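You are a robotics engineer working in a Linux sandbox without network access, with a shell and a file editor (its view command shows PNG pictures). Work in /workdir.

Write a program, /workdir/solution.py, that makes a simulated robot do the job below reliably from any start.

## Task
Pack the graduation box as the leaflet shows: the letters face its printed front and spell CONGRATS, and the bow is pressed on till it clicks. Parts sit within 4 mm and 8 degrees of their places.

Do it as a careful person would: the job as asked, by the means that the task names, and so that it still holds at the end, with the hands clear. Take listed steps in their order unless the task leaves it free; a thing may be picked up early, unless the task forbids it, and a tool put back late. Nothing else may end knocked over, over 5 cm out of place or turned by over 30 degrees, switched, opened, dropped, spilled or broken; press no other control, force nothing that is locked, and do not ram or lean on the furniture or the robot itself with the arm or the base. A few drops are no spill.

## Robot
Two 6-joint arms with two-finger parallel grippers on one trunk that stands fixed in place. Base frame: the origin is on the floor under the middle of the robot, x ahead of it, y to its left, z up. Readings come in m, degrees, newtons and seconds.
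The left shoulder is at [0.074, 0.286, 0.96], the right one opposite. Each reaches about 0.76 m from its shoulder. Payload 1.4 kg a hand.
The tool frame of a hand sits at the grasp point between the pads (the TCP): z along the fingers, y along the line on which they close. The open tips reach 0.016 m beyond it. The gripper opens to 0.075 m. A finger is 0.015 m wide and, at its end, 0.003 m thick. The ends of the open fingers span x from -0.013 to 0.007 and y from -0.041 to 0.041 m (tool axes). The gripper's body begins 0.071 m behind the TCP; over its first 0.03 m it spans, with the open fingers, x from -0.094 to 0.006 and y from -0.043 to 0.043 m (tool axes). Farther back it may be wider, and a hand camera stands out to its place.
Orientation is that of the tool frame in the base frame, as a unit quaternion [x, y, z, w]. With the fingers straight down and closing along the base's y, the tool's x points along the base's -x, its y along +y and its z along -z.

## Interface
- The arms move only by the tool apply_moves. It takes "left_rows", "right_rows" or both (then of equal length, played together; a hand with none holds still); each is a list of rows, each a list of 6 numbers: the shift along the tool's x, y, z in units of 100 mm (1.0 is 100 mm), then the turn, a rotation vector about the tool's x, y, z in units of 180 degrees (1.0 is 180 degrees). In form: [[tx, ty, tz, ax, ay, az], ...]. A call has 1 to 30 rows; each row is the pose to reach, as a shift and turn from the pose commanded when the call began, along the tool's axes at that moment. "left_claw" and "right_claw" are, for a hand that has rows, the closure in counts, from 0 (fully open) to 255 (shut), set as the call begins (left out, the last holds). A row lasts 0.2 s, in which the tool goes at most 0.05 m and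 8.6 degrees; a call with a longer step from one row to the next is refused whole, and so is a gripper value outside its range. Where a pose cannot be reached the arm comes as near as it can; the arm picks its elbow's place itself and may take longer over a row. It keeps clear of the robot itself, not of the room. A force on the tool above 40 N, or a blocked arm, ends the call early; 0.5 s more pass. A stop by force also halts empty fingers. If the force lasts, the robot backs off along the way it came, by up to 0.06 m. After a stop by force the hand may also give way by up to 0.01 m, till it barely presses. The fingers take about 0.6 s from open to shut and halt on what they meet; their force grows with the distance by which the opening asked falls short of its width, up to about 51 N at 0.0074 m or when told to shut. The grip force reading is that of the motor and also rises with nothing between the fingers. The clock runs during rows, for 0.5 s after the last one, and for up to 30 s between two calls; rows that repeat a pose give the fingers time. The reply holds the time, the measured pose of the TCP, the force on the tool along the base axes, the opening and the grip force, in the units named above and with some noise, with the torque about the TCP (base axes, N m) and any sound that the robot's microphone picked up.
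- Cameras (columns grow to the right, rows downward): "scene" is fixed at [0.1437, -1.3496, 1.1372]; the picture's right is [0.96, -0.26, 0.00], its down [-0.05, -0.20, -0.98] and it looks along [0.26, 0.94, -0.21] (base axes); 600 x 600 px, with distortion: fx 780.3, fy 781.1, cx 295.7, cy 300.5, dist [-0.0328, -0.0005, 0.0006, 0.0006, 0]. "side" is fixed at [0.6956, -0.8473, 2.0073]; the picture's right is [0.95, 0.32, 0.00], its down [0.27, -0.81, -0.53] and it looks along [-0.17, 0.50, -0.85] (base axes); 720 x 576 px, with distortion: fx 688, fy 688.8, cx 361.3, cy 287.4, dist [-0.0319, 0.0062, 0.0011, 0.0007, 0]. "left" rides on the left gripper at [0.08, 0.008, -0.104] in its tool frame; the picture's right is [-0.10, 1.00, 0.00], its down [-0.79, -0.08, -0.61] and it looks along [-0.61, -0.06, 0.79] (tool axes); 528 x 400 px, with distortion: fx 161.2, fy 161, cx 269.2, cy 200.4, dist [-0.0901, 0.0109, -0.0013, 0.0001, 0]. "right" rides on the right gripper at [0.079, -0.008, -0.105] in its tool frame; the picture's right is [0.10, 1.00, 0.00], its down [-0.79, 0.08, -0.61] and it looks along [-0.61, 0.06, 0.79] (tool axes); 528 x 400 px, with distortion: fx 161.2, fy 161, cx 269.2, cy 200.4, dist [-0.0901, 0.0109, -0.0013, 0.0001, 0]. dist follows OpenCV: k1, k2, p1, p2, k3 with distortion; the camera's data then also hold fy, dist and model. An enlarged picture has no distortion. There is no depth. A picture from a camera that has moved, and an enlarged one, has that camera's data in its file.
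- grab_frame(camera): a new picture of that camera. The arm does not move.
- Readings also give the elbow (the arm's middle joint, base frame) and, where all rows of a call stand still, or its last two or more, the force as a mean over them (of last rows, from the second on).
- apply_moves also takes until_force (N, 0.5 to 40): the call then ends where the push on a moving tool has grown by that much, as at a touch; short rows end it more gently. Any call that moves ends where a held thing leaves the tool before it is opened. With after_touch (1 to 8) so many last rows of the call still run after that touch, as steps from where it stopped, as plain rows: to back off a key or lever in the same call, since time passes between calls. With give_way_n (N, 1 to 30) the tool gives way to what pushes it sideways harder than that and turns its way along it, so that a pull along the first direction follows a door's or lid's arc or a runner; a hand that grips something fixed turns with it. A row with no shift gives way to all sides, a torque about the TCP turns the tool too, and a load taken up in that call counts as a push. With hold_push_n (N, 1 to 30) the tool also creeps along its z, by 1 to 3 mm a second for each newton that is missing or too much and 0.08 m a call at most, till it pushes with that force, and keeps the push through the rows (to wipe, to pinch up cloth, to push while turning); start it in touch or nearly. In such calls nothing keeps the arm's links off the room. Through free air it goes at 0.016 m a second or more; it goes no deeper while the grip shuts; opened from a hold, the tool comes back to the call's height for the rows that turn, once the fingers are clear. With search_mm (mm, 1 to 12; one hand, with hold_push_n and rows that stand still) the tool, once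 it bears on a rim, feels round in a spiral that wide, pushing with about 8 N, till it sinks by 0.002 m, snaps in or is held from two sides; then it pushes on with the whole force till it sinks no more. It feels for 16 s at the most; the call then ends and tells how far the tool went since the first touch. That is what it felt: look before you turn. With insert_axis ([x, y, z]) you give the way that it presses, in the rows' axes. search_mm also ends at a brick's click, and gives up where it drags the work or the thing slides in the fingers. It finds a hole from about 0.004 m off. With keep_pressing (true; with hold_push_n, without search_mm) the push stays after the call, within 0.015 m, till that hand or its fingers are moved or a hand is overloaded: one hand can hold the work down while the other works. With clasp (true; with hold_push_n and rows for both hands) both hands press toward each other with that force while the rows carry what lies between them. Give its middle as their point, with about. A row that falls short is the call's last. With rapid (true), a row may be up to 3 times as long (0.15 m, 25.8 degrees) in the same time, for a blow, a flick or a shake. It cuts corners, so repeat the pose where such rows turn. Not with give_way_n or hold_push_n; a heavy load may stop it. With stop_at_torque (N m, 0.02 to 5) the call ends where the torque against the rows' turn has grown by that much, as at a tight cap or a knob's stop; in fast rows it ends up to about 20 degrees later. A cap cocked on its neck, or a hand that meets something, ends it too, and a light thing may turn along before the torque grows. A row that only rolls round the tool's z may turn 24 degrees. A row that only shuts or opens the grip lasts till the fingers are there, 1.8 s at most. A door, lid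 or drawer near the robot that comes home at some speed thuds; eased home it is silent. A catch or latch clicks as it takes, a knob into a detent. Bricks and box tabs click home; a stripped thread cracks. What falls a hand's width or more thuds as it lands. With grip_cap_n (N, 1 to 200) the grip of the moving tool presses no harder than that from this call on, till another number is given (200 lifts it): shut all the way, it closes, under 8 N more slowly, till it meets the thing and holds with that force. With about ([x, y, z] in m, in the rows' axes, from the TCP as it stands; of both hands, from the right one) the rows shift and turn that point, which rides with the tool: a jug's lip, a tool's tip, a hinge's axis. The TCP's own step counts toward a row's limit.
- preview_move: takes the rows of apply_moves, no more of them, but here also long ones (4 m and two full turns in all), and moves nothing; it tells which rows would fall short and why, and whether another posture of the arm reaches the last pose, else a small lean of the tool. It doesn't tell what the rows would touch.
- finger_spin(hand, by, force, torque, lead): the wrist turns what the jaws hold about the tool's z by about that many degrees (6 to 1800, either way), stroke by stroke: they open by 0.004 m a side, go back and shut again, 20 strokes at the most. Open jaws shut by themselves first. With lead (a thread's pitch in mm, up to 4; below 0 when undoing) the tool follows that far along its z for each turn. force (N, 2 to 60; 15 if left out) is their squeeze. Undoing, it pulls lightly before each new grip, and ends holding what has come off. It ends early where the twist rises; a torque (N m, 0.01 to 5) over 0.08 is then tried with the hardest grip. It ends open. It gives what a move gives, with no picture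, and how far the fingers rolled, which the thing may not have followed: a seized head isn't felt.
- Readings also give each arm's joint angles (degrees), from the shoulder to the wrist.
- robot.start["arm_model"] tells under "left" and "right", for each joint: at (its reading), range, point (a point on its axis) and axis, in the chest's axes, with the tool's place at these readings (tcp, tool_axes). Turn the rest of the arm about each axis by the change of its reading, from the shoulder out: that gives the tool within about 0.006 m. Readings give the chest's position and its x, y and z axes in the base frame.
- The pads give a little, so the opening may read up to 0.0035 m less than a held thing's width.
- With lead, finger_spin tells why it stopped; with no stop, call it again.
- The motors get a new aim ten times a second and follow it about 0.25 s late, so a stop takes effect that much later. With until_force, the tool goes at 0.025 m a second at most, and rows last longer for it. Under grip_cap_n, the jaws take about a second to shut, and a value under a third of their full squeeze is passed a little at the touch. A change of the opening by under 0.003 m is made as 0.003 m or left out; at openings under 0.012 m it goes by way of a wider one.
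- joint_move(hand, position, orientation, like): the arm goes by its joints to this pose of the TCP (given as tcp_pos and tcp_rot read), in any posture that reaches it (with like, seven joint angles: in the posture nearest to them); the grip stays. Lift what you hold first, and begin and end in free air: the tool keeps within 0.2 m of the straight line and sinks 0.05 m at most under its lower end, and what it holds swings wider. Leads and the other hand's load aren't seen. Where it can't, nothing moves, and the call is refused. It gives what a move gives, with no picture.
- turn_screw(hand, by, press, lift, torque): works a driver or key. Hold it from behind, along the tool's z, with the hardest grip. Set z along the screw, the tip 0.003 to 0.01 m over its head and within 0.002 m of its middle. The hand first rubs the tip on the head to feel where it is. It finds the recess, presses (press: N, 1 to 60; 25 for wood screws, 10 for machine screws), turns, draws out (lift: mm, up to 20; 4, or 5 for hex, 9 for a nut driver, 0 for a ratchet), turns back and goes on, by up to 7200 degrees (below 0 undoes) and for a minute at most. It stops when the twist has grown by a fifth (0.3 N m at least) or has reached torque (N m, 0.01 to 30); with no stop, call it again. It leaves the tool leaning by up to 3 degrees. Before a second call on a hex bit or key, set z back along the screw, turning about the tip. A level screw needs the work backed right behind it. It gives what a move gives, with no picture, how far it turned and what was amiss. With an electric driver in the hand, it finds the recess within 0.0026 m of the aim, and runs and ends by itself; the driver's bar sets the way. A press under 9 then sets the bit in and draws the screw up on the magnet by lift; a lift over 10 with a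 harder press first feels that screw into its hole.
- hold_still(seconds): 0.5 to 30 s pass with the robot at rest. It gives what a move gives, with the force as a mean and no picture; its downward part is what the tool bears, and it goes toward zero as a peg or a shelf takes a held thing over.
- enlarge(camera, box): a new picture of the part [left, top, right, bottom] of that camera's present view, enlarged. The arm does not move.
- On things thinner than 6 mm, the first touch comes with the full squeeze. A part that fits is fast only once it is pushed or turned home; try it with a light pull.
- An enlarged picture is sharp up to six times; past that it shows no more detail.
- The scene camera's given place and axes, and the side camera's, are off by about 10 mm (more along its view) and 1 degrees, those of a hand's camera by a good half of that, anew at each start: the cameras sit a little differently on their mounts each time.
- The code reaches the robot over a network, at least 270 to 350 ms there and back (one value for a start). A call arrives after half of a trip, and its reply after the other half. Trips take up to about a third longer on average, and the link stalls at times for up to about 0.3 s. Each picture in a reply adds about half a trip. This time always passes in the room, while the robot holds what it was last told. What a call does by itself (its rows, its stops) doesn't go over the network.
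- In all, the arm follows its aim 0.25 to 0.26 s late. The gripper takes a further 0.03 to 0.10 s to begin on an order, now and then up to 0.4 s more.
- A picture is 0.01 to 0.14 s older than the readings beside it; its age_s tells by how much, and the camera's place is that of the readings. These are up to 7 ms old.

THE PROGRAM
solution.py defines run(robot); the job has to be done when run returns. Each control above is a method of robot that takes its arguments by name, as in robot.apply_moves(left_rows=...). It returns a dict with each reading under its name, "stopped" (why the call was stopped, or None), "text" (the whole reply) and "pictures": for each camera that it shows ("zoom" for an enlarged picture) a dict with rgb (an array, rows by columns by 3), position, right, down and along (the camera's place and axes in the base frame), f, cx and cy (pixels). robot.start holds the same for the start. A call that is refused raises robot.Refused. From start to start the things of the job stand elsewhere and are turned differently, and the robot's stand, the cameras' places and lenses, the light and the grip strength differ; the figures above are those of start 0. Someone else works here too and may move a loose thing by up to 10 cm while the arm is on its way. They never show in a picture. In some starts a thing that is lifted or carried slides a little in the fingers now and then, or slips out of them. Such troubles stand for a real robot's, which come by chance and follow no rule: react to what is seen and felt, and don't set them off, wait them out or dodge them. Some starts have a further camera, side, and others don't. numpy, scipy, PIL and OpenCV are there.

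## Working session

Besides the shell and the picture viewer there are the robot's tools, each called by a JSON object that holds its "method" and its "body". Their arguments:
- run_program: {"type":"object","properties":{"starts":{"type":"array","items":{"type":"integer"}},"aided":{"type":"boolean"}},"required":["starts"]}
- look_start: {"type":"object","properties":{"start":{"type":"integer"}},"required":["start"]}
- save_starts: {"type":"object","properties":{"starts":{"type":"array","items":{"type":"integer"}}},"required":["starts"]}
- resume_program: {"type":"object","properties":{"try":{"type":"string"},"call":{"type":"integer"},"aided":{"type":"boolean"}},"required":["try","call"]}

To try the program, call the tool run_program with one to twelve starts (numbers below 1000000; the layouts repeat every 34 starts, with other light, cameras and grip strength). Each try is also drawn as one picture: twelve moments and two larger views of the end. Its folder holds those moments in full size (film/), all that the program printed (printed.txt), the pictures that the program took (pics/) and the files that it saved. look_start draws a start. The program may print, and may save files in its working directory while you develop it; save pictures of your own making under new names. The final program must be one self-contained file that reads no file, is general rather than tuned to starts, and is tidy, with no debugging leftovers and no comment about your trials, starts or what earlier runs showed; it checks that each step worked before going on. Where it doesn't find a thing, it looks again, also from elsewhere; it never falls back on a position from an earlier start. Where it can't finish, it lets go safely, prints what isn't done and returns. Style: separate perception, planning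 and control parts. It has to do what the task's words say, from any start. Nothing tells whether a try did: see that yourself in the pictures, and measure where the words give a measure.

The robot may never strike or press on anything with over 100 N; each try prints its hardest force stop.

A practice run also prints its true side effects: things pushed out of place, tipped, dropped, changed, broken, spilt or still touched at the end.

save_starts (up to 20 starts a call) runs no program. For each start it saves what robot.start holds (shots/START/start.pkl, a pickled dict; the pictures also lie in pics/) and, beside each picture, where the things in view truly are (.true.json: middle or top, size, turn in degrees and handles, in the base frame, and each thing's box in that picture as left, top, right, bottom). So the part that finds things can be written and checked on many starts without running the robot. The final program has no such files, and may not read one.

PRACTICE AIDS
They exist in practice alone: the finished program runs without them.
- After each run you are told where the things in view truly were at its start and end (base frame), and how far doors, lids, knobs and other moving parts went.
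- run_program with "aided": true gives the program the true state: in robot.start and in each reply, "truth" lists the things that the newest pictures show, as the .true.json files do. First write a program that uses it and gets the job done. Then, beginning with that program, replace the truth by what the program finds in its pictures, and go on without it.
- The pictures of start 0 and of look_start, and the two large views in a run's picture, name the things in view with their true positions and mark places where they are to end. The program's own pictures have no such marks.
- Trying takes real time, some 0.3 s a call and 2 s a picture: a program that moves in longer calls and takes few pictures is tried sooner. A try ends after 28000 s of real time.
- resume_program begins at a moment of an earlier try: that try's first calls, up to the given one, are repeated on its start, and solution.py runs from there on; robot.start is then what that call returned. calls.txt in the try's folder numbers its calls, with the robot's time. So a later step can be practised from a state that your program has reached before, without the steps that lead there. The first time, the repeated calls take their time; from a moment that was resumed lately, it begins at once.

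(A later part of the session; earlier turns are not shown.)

```bash
cd /workdir && cat src/30_vision.py src/40_calibration.py
```

```text
# ======================================================================================
# Perception: pictures, edges and the fitting of known shapes
# ======================================================================================

def sample(image, pixels):
    """Interpolated values at an array of pixel positions."""
    flat = np.asarray(pixels, np.float32).reshape(-1, 2)
    grid = np.resize(flat, (len(flat) // 256 + 1, 256, 2)) if len(flat) else np.zeros((1, 1, 2), np.float32)
    values = cv2.remap(image, grid, None, cv2.INTER_LINEAR, borderMode=cv2.BORDER_REPLICATE)
    return values.reshape((-1,) + image.shape[2:])[:len(flat)].reshape(pixels.shape[:-1] + image.shape[2:])


def likeness(rgb, wanted):
    """Falls as the mix of red, green and blue departs from the wanted one, whatever the brightness."""
    mix, wanted = ((colour + 0.01) / (colour + 0.01).sum(-1, keepdims=True) for colour in (rgb, np.array(wanted)))
    purer = unit_length(wanted - 1 / 3)
    miss = mix - wanted - 0.5 * np.maximum((mix - wanted) @ purer, 0)[..., None] * purer
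    return -np.log(1 + length(miss) / (0.22 * length(wanted - 1 / 3)))


def hull(pixels):
    """Indices of the convex outline, in the order that has the outside on the right."""
    return cv2.convexHull(np.asarray(pixels * 16, np.float32), clockwise=False, returnPoints=False).ravel()


def right_of(directions):
    return directions[..., ::-1] * [1, -1] / (length(directions)[..., None] + 1e-12)


def depth_in(polygon, points):
    """How far inside a convex polygon the points lie."""
    normals = right_of(np.roll(polygon, -1, 0) - polygon)
    return np.min(np.sum(polygon * normals, 1) - points @ normals.T, -1)


class View:
    """An undistorted picture of a hand camera, with colours relative to the table's white."""

    def __init__(self, picture, white, joints, lag, gap, model):
        self.rgb = cv2.GaussianBlur(np.minimum(picture["rgb"] / white, 255 / white.max()).astype(np.float32), (0, 0), 0.7)
        self.focal, self.centre = picture["f"], np.array([picture["cx"], picture["cy"]])
        self.size = np.array(self.rgb.shape[1::-1])
        self.joints, self.lag, self.gap, self.model = joints, lag, gap, model
        self.colours = {}
        self.locate()

    def locate(self):
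        """Takes the camera's place from the arm's model as it now stands."""
        self.pose = self.model.camera(self.joints + self.model.play(self.lag))
        self.hand = self.pose @ inverse(self.model.camera_in_hand)

    def project(self, points):
        local = (points - origin(self.pose)) @ self.pose[:3, :3]
        depth = np.maximum(local[..., 2], 0.005)
        return self.focal * local[..., :2] / depth[..., None] + self.centre, depth

    def colour(self, name):
        """For each pixel, how well it matches a named colour or a given (r, g, b)."""
        if name not in self.colours:
            self.colours[name] = (COLOURS[name](self.rgb) if name in COLOURS else likeness(self.rgb, name)).astype(np.float32)
        return self.colours[name]

    def contains(self, pixels):
        return np.all((pixels > 3) & (pixels < self.size - 4), -1)

    def mask(self, solids, grow):
        mask = np.zeros(self.rgb.shape[:2], np.uint8)
        for solid in solids:
            pixels = np.clip(self.project(solid)[0], -4000, 4000)
            cv2.fillConvexPoly(mask, np.round(pixels[hull(pixels)]).astype(np.int32), 1)
        return cv2.dilate(mask, np.ones((2 * grow + 1,) * 2, np.uint8))

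    def shows(self, pixels):
        """Whether the pixels are in the picture and not taken up by the hand."""
        if "hand" not in self.colours:
            body = lattice([-0.1, 0.006], [-0.06, 0.06], [-0.042, -0.07])
            solids = [carry(self.hand, solid) for solid in finger_solids(self.gap) + [body]]
            self.colours["hand"] = self.mask(solids, 2 + int(self.focal / 150)).astype(np.float32)
        return self.contains(pixels) & (sample(self.colours["hand"], pixels) < 0.5)


def silhouette(view, pose, solids, covers=(), spacing=4):
    """Points on the joint outline of convex solids, and the outward normals in the picture."""
    outlines = []
    for solid in list(solids) + list(covers):
        solid = part_above(solid, carry(inverse(view.pose) @ pose, solid)[:, 2] - 0.006)
        if len(solid) > 2:
            pixels, depth = view.project(carry(pose, solid))
            order = hull(pixels)
            outlines.append((solid[order], pixels[order], depth[order]))
    points, normals = [np.zeros((0, 3))], [np.zeros((0, 2))]
    for index, (corners, pixels, depth) in enumerate(outlines[:len(solids)]):
        sides = np.roll(pixels, -1, 0) - pixels
        ends = np.r_[0, np.cumsum(length(sides))]
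        along = np.arange(spacing / 2, min(ends[-1], 20000), spacing)
        a = np.searchsorted(ends, along) - 1
        b = (a + 1) % len(corners)
        share = (along - ends[a]) / length(sides)[a]
        spots = pixels[a] + share[:, None] * sides[a]
        keep = view.contains(spots)
        for other, outline in enumerate(outlines):
            if other != index:
                keep &= depth_in(outline[1], spots) < (0.0 if other > index else -0.05)
        share = share * depth[a] / (share * depth[a] + (1 - share) * depth[b])
        points.append((corners[a] + share[:, None] * (corners[b] - corners[a]))[keep])
        normals.append(right_of(sides[a])[keep])
    return np.concatenate(points), np.concatenate(normals)


def picture_normals(view, pose, points, tangents, outward):
    """Normals in the picture of curves in space, on the side to which the outward vectors point."""
    pixels = view.project(carry(pose, points))[0]
    normals = right_of(view.project(carry(pose, points + 0.1 * MM * tangents))[0] - pixels)
    side = np.sum((view.project(carry(pose, points + 0.1 * MM * outward))[0] - pixels) * normals, 1)
    return normals * np.where(side < 0, -1, 1)[:, None]


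def find_edges(view, colour, pixels, normals, reach):
    """Along each normal, the place within reach (pixels) where the colour ends, and if there is one."""
    steps = np.arange(-np.ceil(reach) - 3, np.ceil(reach) + 4)
    profile = sample(view.colour(colour), pixels[:, None] + steps[:, None] * normals[:, None])
    fall = (profile[:, :-6] + profile[:, 1:-5] + profile[:, 2:-4]
            - profile[:, 4:-2] - profile[:, 5:-1] - profile[:, 6:]) / 3
    fall = np.minimum(length(fall), 0.5 + 0.1 * length(fall)) if fall.ndim == 3 else fall
    best = np.argmax(fall - 0.25 * (steps[3:-3] / reach) ** 2, 1)
    offset = steps[3:-3][best]
    steps = np.arange(-3.5, 3.6, 0.5)
    colours = sample(view.rgb, pixels[:, None] + (offset[:, None] + steps)[..., None] * normals[:, None])
    contrast = colours[:, :3].mean(1) - colours[:, -3:].mean(1)
    slope = np.maximum(-np.diff(np.einsum("ntc,nc->nt", colours, contrast), axis=1), 0)
    slope = np.maximum(slope - 0.4 * slope.max(1, keepdims=True), 0) + 1e-12
    offset = offset + slope @ (steps[:-1] + 0.25) / slope.sum(1)
    return pixels + offset[:, None] * normals, fall[np.arange(len(best)), best] > 0.35


@dataclass
class Fit:
    """A pose, the share of the contour's points that lie on edges, and that share for its ends or its sides alone."""

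    pose: np.ndarray
    information: np.ndarray
    support: float
    weakest: float
    points: int

    @property
    def trust(self):
        """A long thing that has been shifted lengthways still fits well at its sides."""
        return min(self.support, self.weakest + 0.2)

    @property
    def evidence(self):
        """For comparing attitudes, which show more or less of the contour."""
        return (self.support - 0.35) * self.points


def visible_contour(view, shape, pose, blockers):
    for points, normals, colour in shape.contour(view, pose):
        world = carry(pose, points)
        pixels = view.project(world)[0]
        keep = view.contains(pixels) if shape.is_hand else view.shows(pixels)
        for blocker in blockers:
            keep &= ~blocker.hides(origin(view.pose), world)
        if keep.any():
            yield points[keep], normals[keep], colour


def fit_shape(views, shape, pose, spread, reaches, blockers=(), prior=None):
    """Moves the shape onto the edges of the pictures.

    The spread is how far it may differ from the prior, in its own axes. Each of the reaches is
    one round, in which edges are looked for that far from the shape's contour.
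    """
    prior = pose if prior is None else prior
    stiffness = np.diag(1 / np.square(spread))
    for reach in reaches:
        matches = []
        for view in views:
            for points, normals, colour in visible_contour(view, shape, pose, blockers):
                pixels, depth = view.project(carry(pose, points))
                edges, found = find_edges(view, colour, pixels, normals, max(2.5, reach * view.focal / depth.mean()))
                matches.append((view, points, normals, edges, found))
        for _ in range(3):
            information, pull = np.zeros((6, 6)), stiffness @ unscrew(inverse(pose) @ prior)
            outward, close = np.zeros((0, 3)), np.zeros(0, bool)
            for view, points, normals, edges, found in matches:
                pixels, depth = view.project(carry(pose, points))
                zoom = view.focal / depth
                miss = np.sum((edges - pixels) * normals, 1)
                slope = np.c_[normals, -np.sum(normals * (pixels - view.centre), 1) / view.focal] * zoom[:, None]
                slope = slope @ view.pose[:3, :3].T @ pose[:3, :3]
                noise = 0.35 + zoom * reach / 6
                outward, close = np.r_[outward, slope], np.r_[close, found & (np.abs(miss) < 2 * noise)]
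                slope = np.c_[slope, np.cross(points, slope)]
                weight = found * min(1, 40 / (found.sum() + 1)) / (noise ** 2 + miss ** 2)
                information += slope.T @ (weight[:, None] * slope)
                pull += slope.T @ (weight * miss)
            pose = pose @ screw(np.linalg.solve(information + stiffness, pull))
    ends = np.abs(outward[:, 0]) > np.abs(outward[:, 1])
    weakest = min((close[part].sum() + 2) / (part.sum() + 2) for part in (ends, ~ends))
    return Fit(pose, information, close.sum() / max(len(close), 1), weakest, len(close))


def contrast(views, colour, marked, blank, poses):
    """For each pose, the colour's mean at the marked points less that at the blank ones."""
    means = []
    for points in (marked, blank):
        amount, count = 0.0, 0.2 * len(points)
        for view in views:
            pixels = view.project(carry(poses, points))[0]
            seen = view.shows(pixels)
            amount, count = amount + np.sum(seen * sample(view.colour(colour), pixels), -1), count + seen.sum(-1)
        means.append((amount, count - 0.2 * len(points), count))
    (on, on_count, on_full), (off, off_count, off_full) = means
    trust = np.minimum(on_count / on_full, off_count / off_full)
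    return trust * (on / np.maximum(on_count, 1) - off / np.maximum(off_count, 1))


def climb(score, pose, reach, step, yaw_reach, yaw_step):
    """The pose nearby with the best score, from a coarse grid and a finer one."""
    for spans in ((reach, step, yaw_reach, yaw_step), (step, step / 3, yaw_step, yaw_step / 3)):
        shifts, yaws = (np.arange(-span, span + by / 2, by) for span, by in (spans[:2], spans[2:]))
        x, y, yaw = lattice(shifts, shifts, yaws).T
        poses = pose @ upright(x, y, 0, yaw)
        pose = poses[np.argmax(score(poses))]
    return pose


PLAN_CELL = 3 * MM
PLAN_X, PLAN_Y = np.arange(0.1, 1.0, PLAN_CELL), np.arange(-0.8, 0.8, PLAN_CELL)


def plan_map(views, colour, height):
    """Where the views agree that the colour is at this height; one half where none shows anything."""
    points = lattice(PLAN_X, PLAN_Y, [height])
    layers = []
    for view in views:
        pixels = view.project(points)[0]
        ray = points - origin(view.pose)
        seen = view.shows(pixels) & (length(ray[:, :2]) < -1.9 * ray[:, 2])
        layers.append(np.where(seen, sample(view.colour(colour), pixels), np.nan))
    layers = np.sort(layers, 0)
    lowest = np.take_along_axis(layers, np.isfinite(layers).sum(0, keepdims=True) // 4, 0)
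    return np.nan_to_num(lowest, nan=0.5).astype(np.float32).reshape(len(PLAN_X), len(PLAN_Y))


def candidates(views, shape, table, count=1, allowed=None):
    """The places on the table where the shape's pattern shows best, as (score, pose)."""
    plan = plan_map(views, shape.plan_colour, table + shape.plan_height * shape.unit)
    reach = int(1.25 * shape.radius / PLAN_CELL) + 3
    x, y = np.mgrid[-reach:reach + 1, -reach:reach + 1] * PLAN_CELL / shape.unit
    scores = []
    for yaw in shape.plan_yaws:
        inside, outside = shape.pattern(x * np.cos(yaw) + y * np.sin(yaw), y * np.cos(yaw) - x * np.sin(yaw))
        scores.append(cv2.filter2D(plan, -1, (inside / inside.sum() - outside / outside.sum()).astype(np.float32)))
    score, which, spots = np.max(scores, 0).ravel(), np.argmax(scores, 0).ravel(), lattice(PLAN_X, PLAN_Y)
    if allowed:
        score[~allowed(spots)] = -1
    found = []
    for _ in range(count):
        best = np.argmax(score)
        found.append((float(score[best]), shape.from_plan(views, upright(*spots[best], table, shape.plan_yaws[which[best]]))))
        score[length(spots - spots[best]) < 0.04] = -1
    return found


def patches(views, tint, radius, table, allowed, count=4):
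    """The points at which all views show a patch of that colour and radius best."""
    heights, scores = table + np.arange(4, 115, 10) * MM, []
    distance = np.hypot(*np.mgrid[-15:16, -15:16]) * PLAN_CELL / radius
    inside, ring = distance < 0.9, (distance > 1.2) & (distance < 1.7)
    kernel = (inside / inside.sum() - 0.7 * ring / ring.sum()).astype(np.float32)
    for height in heights:
        pixels = [view.project(lattice(PLAN_X, PLAN_Y, [height]))[0].reshape(len(PLAN_X), -1, 2) for view in views]
        plans = [view.shows(spots) * np.exp(sample(view.colour(tint), spots)) for view, spots in zip(views, pixels)]
        scores.append(np.min([cv2.filter2D(plan, -1, kernel) for plan in plans], 0))
    score, points, found = np.stack(scores, -1).ravel(), lattice(PLAN_X, PLAN_Y, heights), []
    points = points[np.argsort(-score)[:20000]]
    points = points[allowed(points)]
    while len(points) and len(found) < count:
        found.append(points[0])
        points = points[length((points - points[0]) * [1, 1, 0.2]) > 2 * radius]
    return found


class Eye:
    """The camera on one hand."""

    WIDE = (100, 20, 440, 277)
    FINGERS = (180, 150, 360, 286)

    def __init__(self, robot, arm):
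        self.robot, self.arm = robot, arm
        first = robot.start["pictures"][arm.side]
        self.lens = first["f"], np.array([first["cx"], first["cy"]]), first["dist"]
        self.size = np.array(first["rgb"].shape[1::-1])
        self.mount = inverse(arm.reading) @ self.stated_pose(first)
        arm.model.mount = arm.model.camera_in_hand = self.mount
        self.tints, self.level = [], 180.0

    @staticmethod
    def stated_pose(picture):
        pose = shift(*picture["position"])
        pose[:3, :3] = Rotation.from_matrix(np.c_[picture["right"], picture["down"], picture["along"]]).as_matrix()
        return pose

    def look(self, box=WIDE):
        picture = self.robot.enlarge(camera=self.arm.side, box=[int(edge) for edge in box])["pictures"]["zoom"]
        joints = self.arm.model.backward(self.stated_pose(picture) @ inverse(self.mount))
        return View(picture, self.white(picture["rgb"]), joints, self.arm.lag, self.arm.gap, self.arm.model)

    def white(self, rgb):
        """The table's colour in this picture: the camera's tint at the picture's exposure."""
        pixels = cv2.resize(np.asarray(rgb, np.float32), None, fx=0.25, fy=0.25, interpolation=cv2.INTER_AREA).reshape(-1, 3)
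        if len(self.tints) < 15:
            usable = pixels[pixels.max(1) < 245]
            bright = np.median(usable[usable.min(1) >= np.percentile(usable.min(1), 70)], 0)
            self.tints.append(bright / bright.mean())
        tint = np.median(self.tints, 0)
        plain = pixels / tint
        plain = plain[(saturation(plain) < 0.05) & (plain.min(1) > 90)]
        if len(plain) > 0.03 * len(pixels):
            self.level = np.percentile(plain.mean(1), 65)
        return (tint * self.level).astype(np.float32)

    def look_at(self, points):
        """A picture that is filled by the points."""
        focal, centre, distortion = self.lens
        local = carry(inverse(self.arm.model.camera(self.arm.joints)), points)
        rays = np.clip(local[:, :2] / np.maximum(local[:, 2:], 0.01), -1.5, 1.5)
        radius = np.sum(rays ** 2, 1, keepdims=True)
        pixels = centre + focal * rays * (1 + distortion[0] * radius + distortion[1] * radius ** 2)
        low, high = pixels.min(0), pixels.max(0)
        half = self.size / 2 * np.clip(np.max((high - low) / self.size), 1 / 6, 0.68)
        middle = np.clip((low + high) / 2, half, self.size - half)
        return self.look(np.r_[middle - half, middle + half])


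# ======================================================================================
# Perception: calibration of both arms on the box
# ======================================================================================

class Calibration:
    """The errors of both arms, the table's height and the kit's scale, from many views of the box."""

    # Joint offsets, sag, camera mount, drift, backlash and tilt of the shoulder, as in Kinematics.
    USUAL = np.r_[np.zeros(6), [0.035 * DEG] * 2, np.zeros(10), -0.5 * DEG, 0, Kinematics.BACKLASH, [-0.22 * DEG] * 2]
    SPREAD = np.r_[np.array([0.4, 0.4, 0.5, 3.5, 2.5, 2.5, 0.03, 0.03]) * DEG, [7 * MM] * 3, [0.5 * DEG] * 3,
                   [0.03] * 3, [0.5 * DEG] * 3, 0.2 * Kinematics.BACKLASH, [0.2 * DEG] * 2]
    SLACK = np.r_[[0.6 * MM] * 3, [0.12 * DEG] * 3]
    MIDDLE = np.array([0, 25, 80, 70, 90, 0]) * DEG

    def __init__(self, models, table):
        self.models = models
        self.mounts = {side: model.mount for side, model in models.items()}
        self.sights = {side: [] for side in models}
        self.errors = {side: np.zeros(len(self.SPREAD)) for side in models}
        self.first_table = table
        self.fingers_seen = dict.fromkeys(models, False)
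        self.kit = np.array([0.5, 0, table, 0, 0.97])

    @property
    def box(self):
        return upright(*self.kit[:4])

    @property
    def scale(self):
        return self.kit[4]

    def guesses(self, side, view):
        """Where the box may be; an arm without any sight yet may be far off."""
        if self.sights[side]:
            yield self.box
            return
        for table in self.kit[2] + np.array([0, 0.03, -0.03]):
            yield alike(candidates([view], Box(self.scale), table)[0][1], self.box)

    def sight(self, side, view):
        """Looks for the box in one more view and refines that arm. Returns whether it was found."""
        reaches = np.array([40, 30, 25, 20, 14, 9, 5, 3, 2, 1]) * MM
        fit = max((fit_shape([view], Box(self.scale), guess, [0.03] * 3 + [5 * DEG] * 3, reaches)
                   for guess in self.guesses(side, view)), key=lambda fit: fit.support)
        if fit.support < (0.7 if self.sights[side] else 0.85) or fit.points < 40:
            return False
        first_arm = not any(sights for other, sights in self.sights.items() if other != side)
        if first_arm and not self.sights[side]:
            self.kit[[0, 1, 3]] = *origin(fit.pose)[:2], heading(fit.pose)
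        lever = inverse(fit.pose) @ view.hand
        stretched = ramp(view.joints[2], 45 * DEG, 25 * DEG)
        slack = unscrew(lever @ screw(np.diag(self.SLACK * (1 + stretched))) @ inverse(lever))
        covariance = np.linalg.inv(fit.information + np.eye(6)) + slack.T @ slack
        seen = inverse(view.pose) @ fit.pose
        seen[:3, 3] /= self.scale
        self.sights[side].append((view.joints, view.lag, seen, np.linalg.cholesky(np.linalg.inv(covariance)).T))
        self.refine([side], first_arm, 8)
        return True

    def sight_fingers(self, side, views):
        """Finds the camera's true place on the hand from the outline of the fingers."""
        model = self.models[side]
        for view in views:
            view.pose = model.camera_in_hand
        reaches = np.array([14, 10, 7, 5, 3, 2, 1, 1]) * MM
        fit = fit_shape(views, Fingers(), np.eye(4), [8 * MM] * 3 + [0.5 * DEG] * 3, reaches)
        self.fingers_seen[side] = fit.support > 0.5
        model.camera_in_hand = inverse(fit.pose) @ model.camera_in_hand if self.fingers_seen[side] else model.mount
        self.refine([other for other, sights in self.sights.items() if sights])

    def refine(self, sides, with_kit=True, rounds=30):
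        """Fits from the present values and afresh; near a stretched elbow the fit has false minima."""
        def misses(values, least_bend):
            if with_kit:
                self.kit = values[-5:].copy()
            self.errors.update(zip(sides, values[:len(sides) * len(self.SPREAD)].reshape(len(sides), -1).copy()))
            usual = [(self.kit[2] - self.first_table) / 0.05, (self.scale - 0.97) / 0.05]
            return np.concatenate([usual] + [self.apply(side, least_bend) for side in sides])

        def solve(values, least_bend=0.0):
            return least_squares(misses, values, loss="soft_l1", f_scale=2, x_scale=steps, max_nfev=rounds, args=[least_bend])

        errors, kit = np.concatenate([self.errors[side] for side in sides]), self.kit[:5 * with_kit]
        steps = np.r_[np.ones(len(errors)), np.full(len(kit), 0.01)]
        results = solve(np.r_[errors, kit]), solve(solve(np.r_[0 * errors, kit], 50 * DEG).x)
        misses(min(results, key=lambda result: result.cost).x, 0.0)

    def apply(self, side, least_bend):
        """Puts the errors into the arm's model. Returns how badly they fit, in standard deviations."""
        model = self.models[side]
        values = self.USUAL + self.errors[side] * self.SPREAD
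        model.offsets, model.flex, mount, model.drift, model.backlash, tilt = np.split(values, [6, 8, 14, 20, 26])
        model.mount = self.mounts[side] @ screw(mount)
        model.stance = shift(*model.base) @ turn(X, model.sign * tilt[0]) @ turn(Y, tilt[1]) @ shift(*-model.base)
        astray = origin(model.camera(self.MIDDLE) @ inverse(model.mount)) - origin(model.forward(self.MIDDLE))
        used = [sight[0][2] > least_bend for sight in self.sights[side]]
        loose = origin(model.mount @ inverse(model.camera_in_hand)) * self.fingers_seen[side]
        return np.r_[self.errors[side], astray / (6 * MM), loose / (1.5 * MM), self.misfit(side)[used].ravel()]

    def misfit(self, side):
        model = self.models[side]
        joints, lags, seen, weights = map(np.array, zip(*self.sights[side]))
        expected = inverse(model.camera(joints + model.play(lags))) @ self.box
        expected[:, :3, 3] /= self.scale
        return np.einsum("nij,nj->ni", weights, unscrew(inverse(seen) @ expected))
```

```bash
cd /workdir && cat src/45_survey.py
```

```text
# ======================================================================================
# Perception: what stands where
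# ======================================================================================

@dataclass(eq=False)
class Thing:
    name: str
    shape: Shape
    pose: np.ndarray
    base: "Thing" = None
    is_askew: bool = False

    def __post_init__(self):
        self.level, self.trail, self.false_alarms = self.pose[2, 3], [], 0

    @property
    def middle(self):
        return carry(self.pose, [0, 0, self.shape.height / 2])

    @property
    def bottom(self):
        """The lowest thing of the stack that it belongs to."""
        return self.base.bottom if self.base else self

    def hides(self, camera, points):
        return self.shape.hides(carry(inverse(self.pose), camera), carry(inverse(self.pose), points))

    def distance(self, points):
        """From each point to the thing; negative inside it and under it."""
        x, y, z = np.moveaxis(carry(inverse(self.pose), points), -1, 0)
        nearest = np.inf
        for middle_x, middle_y, half_x, half_y, rounding, top in self.shape.columns:
            beside = corner_distance(np.abs(x - middle_x) - half_x, np.abs(y - middle_y) - half_y) - rounding
            nearest = np.minimum(nearest, corner_distance(beside, z - top))
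        return nearest

    def beside(self, spots):
        """From each spot of the table to the thing's footprint."""
        return self.distance(np.concatenate([spots[..., :2], np.full(spots.shape[:-1] + (1,), -1.0)], -1))


@dataclass(eq=False)
class RoundThing:
    """A candidate for a cake or the bow: how plainly it and its icing show, its colour, and its pose."""

    score: float
    icing: float
    tint: tuple
    pose: np.ndarray
    as_cake: np.ndarray


def corner_distance(first, second):
    return np.hypot(np.maximum(first, 0), np.maximum(second, 0)) + np.minimum(np.maximum(first, second), 0)


def best_views(views, point, radius, count):
    """The views that show the point largest and from the steepest angle."""
    def merit(view):
        ray = origin(view.pose) - point
        return view.focal / length(ray) * (max(ray[2], 0) / length(ray)) ** 1.5

    showing = [view for view in views if view.shows(view.project(point + circle(radius, 0))[0]).all()]
    return sorted(showing, key=merit, reverse=True)[:count]


def narrowing(reach):
    return np.r_[reach, np.geomspace(reach, MM, 6)]


def colours_at(views, points):
    return np.concatenate([np.zeros((0, 3))] + [sample(view.rgb, view.project(points)[0]) for view in views])


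def clear_of(things, margin):
    return lambda spots: np.min([thing.beside(spots) for thing in things], 0) > margin


def table_outline(views, table, things):
    """The convex outline of the plain surface round the things."""
    plain = (plan_map(views, "table", table) > 0.7).astype(np.uint8)
    patches = cv2.connectedComponents(cv2.morphologyEx(plain, cv2.MORPH_OPEN, np.ones((9, 9), np.uint8)))[1].ravel()
    spots = lattice(PLAN_X, PLAN_Y)
    spots = spots[(patches > 0) & np.isin(patches, patches[~clear_of(things, 0.02)(spots)])]
    return spots[hull(spots * 1000)]


class Scene:
    """All parts of the kit. The cakes are listed in no order, the picks in the order of their letters."""

    def __init__(self, views, box, scale, chest):
        self.table, self.scale = box[2, 3], scale
        self.things = []
        self.box = self.add("box", Box(scale), box)
        self.insert = self.find("insert", Insert(scale), views)
        self.rack = self.find("rack", Rack(scale), views)
        self.lid = self.find("lid", Lid(scale), views)
        self.leaflet = self.find_leaflet(views)
        self.outline = table_outline(views, self.table, self.things)
        self.cakes, self.bow = self.find_round_things(views)
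        self.picks = self.find_picks(views)
        self.add("stand", Stand(), shift(*chest))
        self.box.shape.plan_colour, self.rack.shape = "not table", BareRack(scale)

    def add(self, *description):
        self.things.append(Thing(*description))
        return self.things[-1]

    def move(self, thing, pose):
        """Notes a new pose of the thing, and of all that stands on it."""
        for other in self.things:
            if other.base is thing:
                other.level += pose[2, 3] - thing.pose[2, 3]
                self.move(other, pose @ inverse(thing.pose) @ other.pose)
        thing.pose = pose

    def others(self, *things):
        return [thing for thing in self.things if thing not in things]

    def stack(self, bottom):
        return [thing for thing in self.things if thing.bottom is bottom]

    @property
    def loose_things(self):
        """The cakes and the bow, as far as they are on the table."""
        return [thing for thing in self.cakes + [self.bow] if not thing.base]

    def blockers(self, thing):
        """What may hide a part of the thing."""
        return [other for other in self.others(thing) if other.beside(thing.middle) < thing.shape.radius + 0.1]

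    def measure(self, thing, views, reach, rise=2.5 * MM):
        """Fits a thing that stands within reach of where it is thought to be."""
        prior, wobble = upright(*origin(thing.pose)[:2], thing.level, heading(thing.pose)), thing.shape.wobble
        if thing.is_askew:
            prior, wobble, rise = thing.pose, 10 * DEG, reach
        guess = thing.pose if has_fallen(thing.pose) else thing.shape.settle(views, thing.pose, reach)
        spread = [reach, reach, rise, wobble, wobble, 10 * DEG]
        return fit_shape(views, thing.shape, guess, spread, narrowing(reach), self.blockers(thing), prior)

    def accept(self, thing, fit):
        self.move(thing, fit.pose if thing.is_askew else thing.shape.levelled(fit.pose))

    def measure_held(self, thing, view):
        """Fits a thing in the fingers, and tells whether it has slid there, as it has if that fits clearly better."""
        def fit(pose, reach):
            found = fit_shape([view], shape, squash @ pose, [reach] * 3 + [reach / 0.04] * 3, narrowing(reach), self.blockers(thing))
            return replace(found, pose=inverse(squash) @ found.pose)

        def merit(found):
            slip = length(origin(found.pose @ inverse(thing.pose) @ pad) - origin(pad))
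            return found.evidence / max(found.points, first.points, 1) - slip / 0.06

        shape, pad = thing.shape, view.hand @ shift(*PAD)
        share = min(1, view.gap / (shape.grip.width * shape.unit)) if shape.is_springy else 1
        squash = pad @ np.diag([1, share, 1, 1]) @ inverse(pad)
        first = fit(thing.pose, 2 * MM)
        if first.support > shape.sure_support:
            return first, False
        slides = lattice([-5, 0, 5], [0, -5, -10], [-10, 10]), lattice([0], [0], [-45, -32, -20, -5, 5, 20, 32, 45])
        x, z, angle = (np.concatenate(slides) * [MM, MM, DEG]).T
        slid = max((fit(pose, 4 * MM) for pose in shift(z=z) @ pad @ shift(x) @ turn(Y, angle) @ inverse(pad) @ thing.pose), key=merit)
        return (slid, True) if merit(slid) > merit(first) + 0.4 * (1 - shape.sure_support) else (first, False)

    def find(self, name, shape, views):
        score, pose = candidates(views, shape, self.table, 1, clear_of(self.things, 0.04))[0]
        if score < shape.least_score:
            raise Trouble(f"the {name} was not found")
        return self.add(name, shape, pose)

    def landmark(self, thing):
        """The part by which the thing's stack is found best."""
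        return self.lid if self.lid.bottom is thing.bottom else thing.bottom

    def move_stack(self, thing, pose):
        self.move(thing.bottom, pose @ inverse(thing.pose) @ thing.bottom.pose)

    def guesses(self, thing, view):
        """Where a lost thing may be."""
        others = [other for other in self.others(thing.bottom) if not other.base and other.pose[2, 3] < self.table + 0.01]
        clear = clear_of(others, -1 if thing.shape.snug else 0.012)
        found = candidates([view], thing.shape, thing.level, 3, lambda spots: clear(spots) & (depth_in(self.outline, spots) > 0))
        return [alike(pose, thing.pose) for score, pose in found if score > 0.2]

    def confirm(self, thing, pose, view):
        """Whether the thing is at about that pose, which is then noted."""
        last, rim = thing.pose, carry(pose, thing.shape.footprint)
        leans = thing.shape.snug and not thing.base and not clear_of(self.others(thing), 0)(rim).all()
        thing.is_askew, thing.level = leans or lean(pose) > 0, pose[2, 3]
        self.move_stack(thing, pose)
        fit = self.measure(thing, [view], 5 * MM if thing.shape.patch else 14 * MM)
        note("again", thing, [view], fit)
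        if fit.points < 30 or fit.trust < thing.shape.least_support:
            self.move_stack(thing, last)
            return False
        if not thing.shape.patch:
            self.move_stack(thing, thing.shape.levelled(fit.pose))
            self.accept(thing, fit)
        return True

    def may_rest(self, thing, points):
        """Whether a small thing may have come to rest at these points."""
        nearest = np.min([other.distance(points) for other in self.others(thing)], 0)
        rests = (nearest > 0) & (np.minimum(nearest, points[..., 2] - self.table) < thing.shape.height)
        lookalikes = [other for other in self.others(thing) if other.shape.symmetry == thing.shape.symmetry > 2]
        return rests & (depth_in(self.outline, points[..., :2]) > 0) & clear_of(lookalikes + [self.leaflet], 0.012)(points)

    def recognise(self, thing, views, point):
        """The best fit of a small thing that is at about that point, whichever way up."""
        def fit(pose, reaches):
            return fit_shape(views, shape, pose, [0.015] * 3 + [30 * DEG] * 3, reaches, blockers)

        shape = thing.shape
        blockers = [other for other in self.others(thing) if other.beside(point) < 0.04]
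        poses = shift(*point) @ attitudes(shape.spins) @ shift(z=-shape.patch[1] * shape.unit)
        rough = sorted((fit(pose, [8 * MM, 5 * MM, 2.5 * MM]) for pose in poses), key=lambda found: -found.evidence)
        return max((fit(found.pose, np.geomspace(5, 2, 5) * MM) for found in rough[:12]), key=lambda found: found.evidence)

    def at_rest(self, thing, pose):
        """A small thing's pose, put right by what it stands or lies on."""
        shape = thing.shape
        if isinstance(shape, Pick):
            feet = np.r_[origin(self.rack_holes()), [carry(cake.pose, [0, 0, Cake.HOLE_FLOOR * shape.unit]) for cake in self.cakes]]
            standing = upright(*origin(shape.levelled(pose)), np.arctan2(-pose[0, 1], pose[1, 1]))
            foot = min(feet, key=lambda foot: length(foot - origin(standing)))
            if length((foot - origin(standing)) * [1, 1, 1.5]) < 12 * MM:
                return shift(z=foot[2] - standing[2, 3]) @ standing
        elif lean(pose) < 10 * DEG:
            pose = shape.levelled(pose)
        height = carry(pose, shape.corners)[:, 2].min() - self.table
        return shift(z=-height) @ pose if height < 6 * MM and self.box.beside(origin(pose)) > 0 else pose

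    def small_guesses(self, thing, views):
        """Where and how a lost small thing may lie."""
        radius, height = np.array(thing.shape.patch) * thing.shape.unit
        points = patches(views, thing.shape.tint, radius, self.table, lambda points: self.may_rest(thing, points))
        fits = sorted((self.recognise(thing, views, point) for point in points), key=lambda fit: -fit.evidence)
        note("seen", thing, views, fits)
        return [self.at_rest(thing, fit.pose) for fit in fits if fit.support > thing.shape.finding_support and fit.points > 40
                and self.may_rest(thing, carry(fit.pose, [0, 0, height]) + [0, 0, 5 * MM])]

    def rack_holes(self):
        return self.rack.pose @ shift(*Rack.HOLES.T * self.rack.shape.unit, Rack.FLOOR * self.rack.shape.unit)

    def find_leaflet(self, views):
        def score(poses):
            return shape.pictures(views, poses) * clear_of(self.things, -0.02)(carry(poses, shape.footprint)).all(-1)

        shape, behind = Leaflet(self.scale), upright(*origin(self.box.pose) + [0.25, 0, 0], -np.pi / 2)
        pose = climb(score, behind, 0.18, 0.015, 18 * DEG, 6 * DEG)
        if score(pose) < shape.least_score:
            raise Trouble("the leaflet was not found")
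        return self.add("leaflet", shape, pose)

    def round_things(self, views, allowed, count):
        cake, found = Cake(self.scale), []
        for score, pose in candidates(views, cake, self.table, count, allowed):
            best = best_views(views, carry(pose, [0, 0, 0.03]), 0.022, 1)
            if best and score > cake.least_score:
                settled = cake.settle(best, pose)
                icing = cake.icing(best, settled)
                pixels = colours_at(best, carry(settled, cake.spokes(np.pi / 8)))
                crumb = tuple(np.median(pixels[pixels[:, 2] <= np.median(pixels[:, 2])], 0))
                found.append(RoundThing(score, icing, crumb, pose, settled))
        return found

    def find_round_things(self, views):
        def allowed(spots):
            return clear_of(self.things, 0.012)(spots) & (depth_in(self.outline, spots) > 0.01) & (spots[:, 0] < FARTHEST)

        found = sorted(self.round_things(views, allowed, 30), key=lambda entry: -entry.icing)
        golden = max((entry for entry in found if entry.score > 0.65 and COLOURS["gold"](np.array(entry.tint)) > 0.9),
                     key=lambda entry: entry.score - 4 * entry.icing, default=None)
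        iced = [entry for entry in found if entry is not golden and entry.icing > Cake.LEAST_ICING][:len(FLAVOURS)]
        if not golden or len(iced) < len(FLAVOURS):
            raise Trouble("a cake or the bow was not found")
        misses = length(np.array([entry.tint for entry in iced])[:, None] - [CRUMBS[flavour] for flavour in FLAVOURS])
        cakes = [self.add(FLAVOURS[j] + " cake", Cake(self.scale, iced[i].tint), iced[i].as_cake)
                 for i, j in zip(*linear_sum_assignment(misses))]
        bow, best = Bow(self.scale, golden.tint), best_views(views, carry(golden.pose, [0, 0, 0.03]), 0.022, 1)
        return cakes, self.add("bow", bow, bow.settle(best, golden.pose))

    def find_picks(self, views):
        poses, unit = self.rack_holes(), self.rack.shape.unit
        disc = lattice(np.arange(-12, 13, 2), np.arange(-6, 7, 2), Pick.MIDDLE + np.arange(0, 15, 2)) * unit
        colours = []
        for pose in poses:
            pixels = colours_at(best_views(views, carry(pose, disc.mean(0)), 0.008, 2), carry(pose, disc))
            if not len(pixels):
                raise Trouble("a letter pick was not found")
            colours.append(np.median(pixels[vivid(pixels) >= np.percentile(vivid(pixels), 85)], 0))
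        order = linear_sum_assignment(wrap(LETTER_HUES[:, None] - hue(np.array(colours))) ** 2)[1]
        return [self.add("pick " + letter, Pick(self.scale, tuple(colours[i]), letter), poses[i], self.rack) for letter, i in zip(LETTERS, order)]
```

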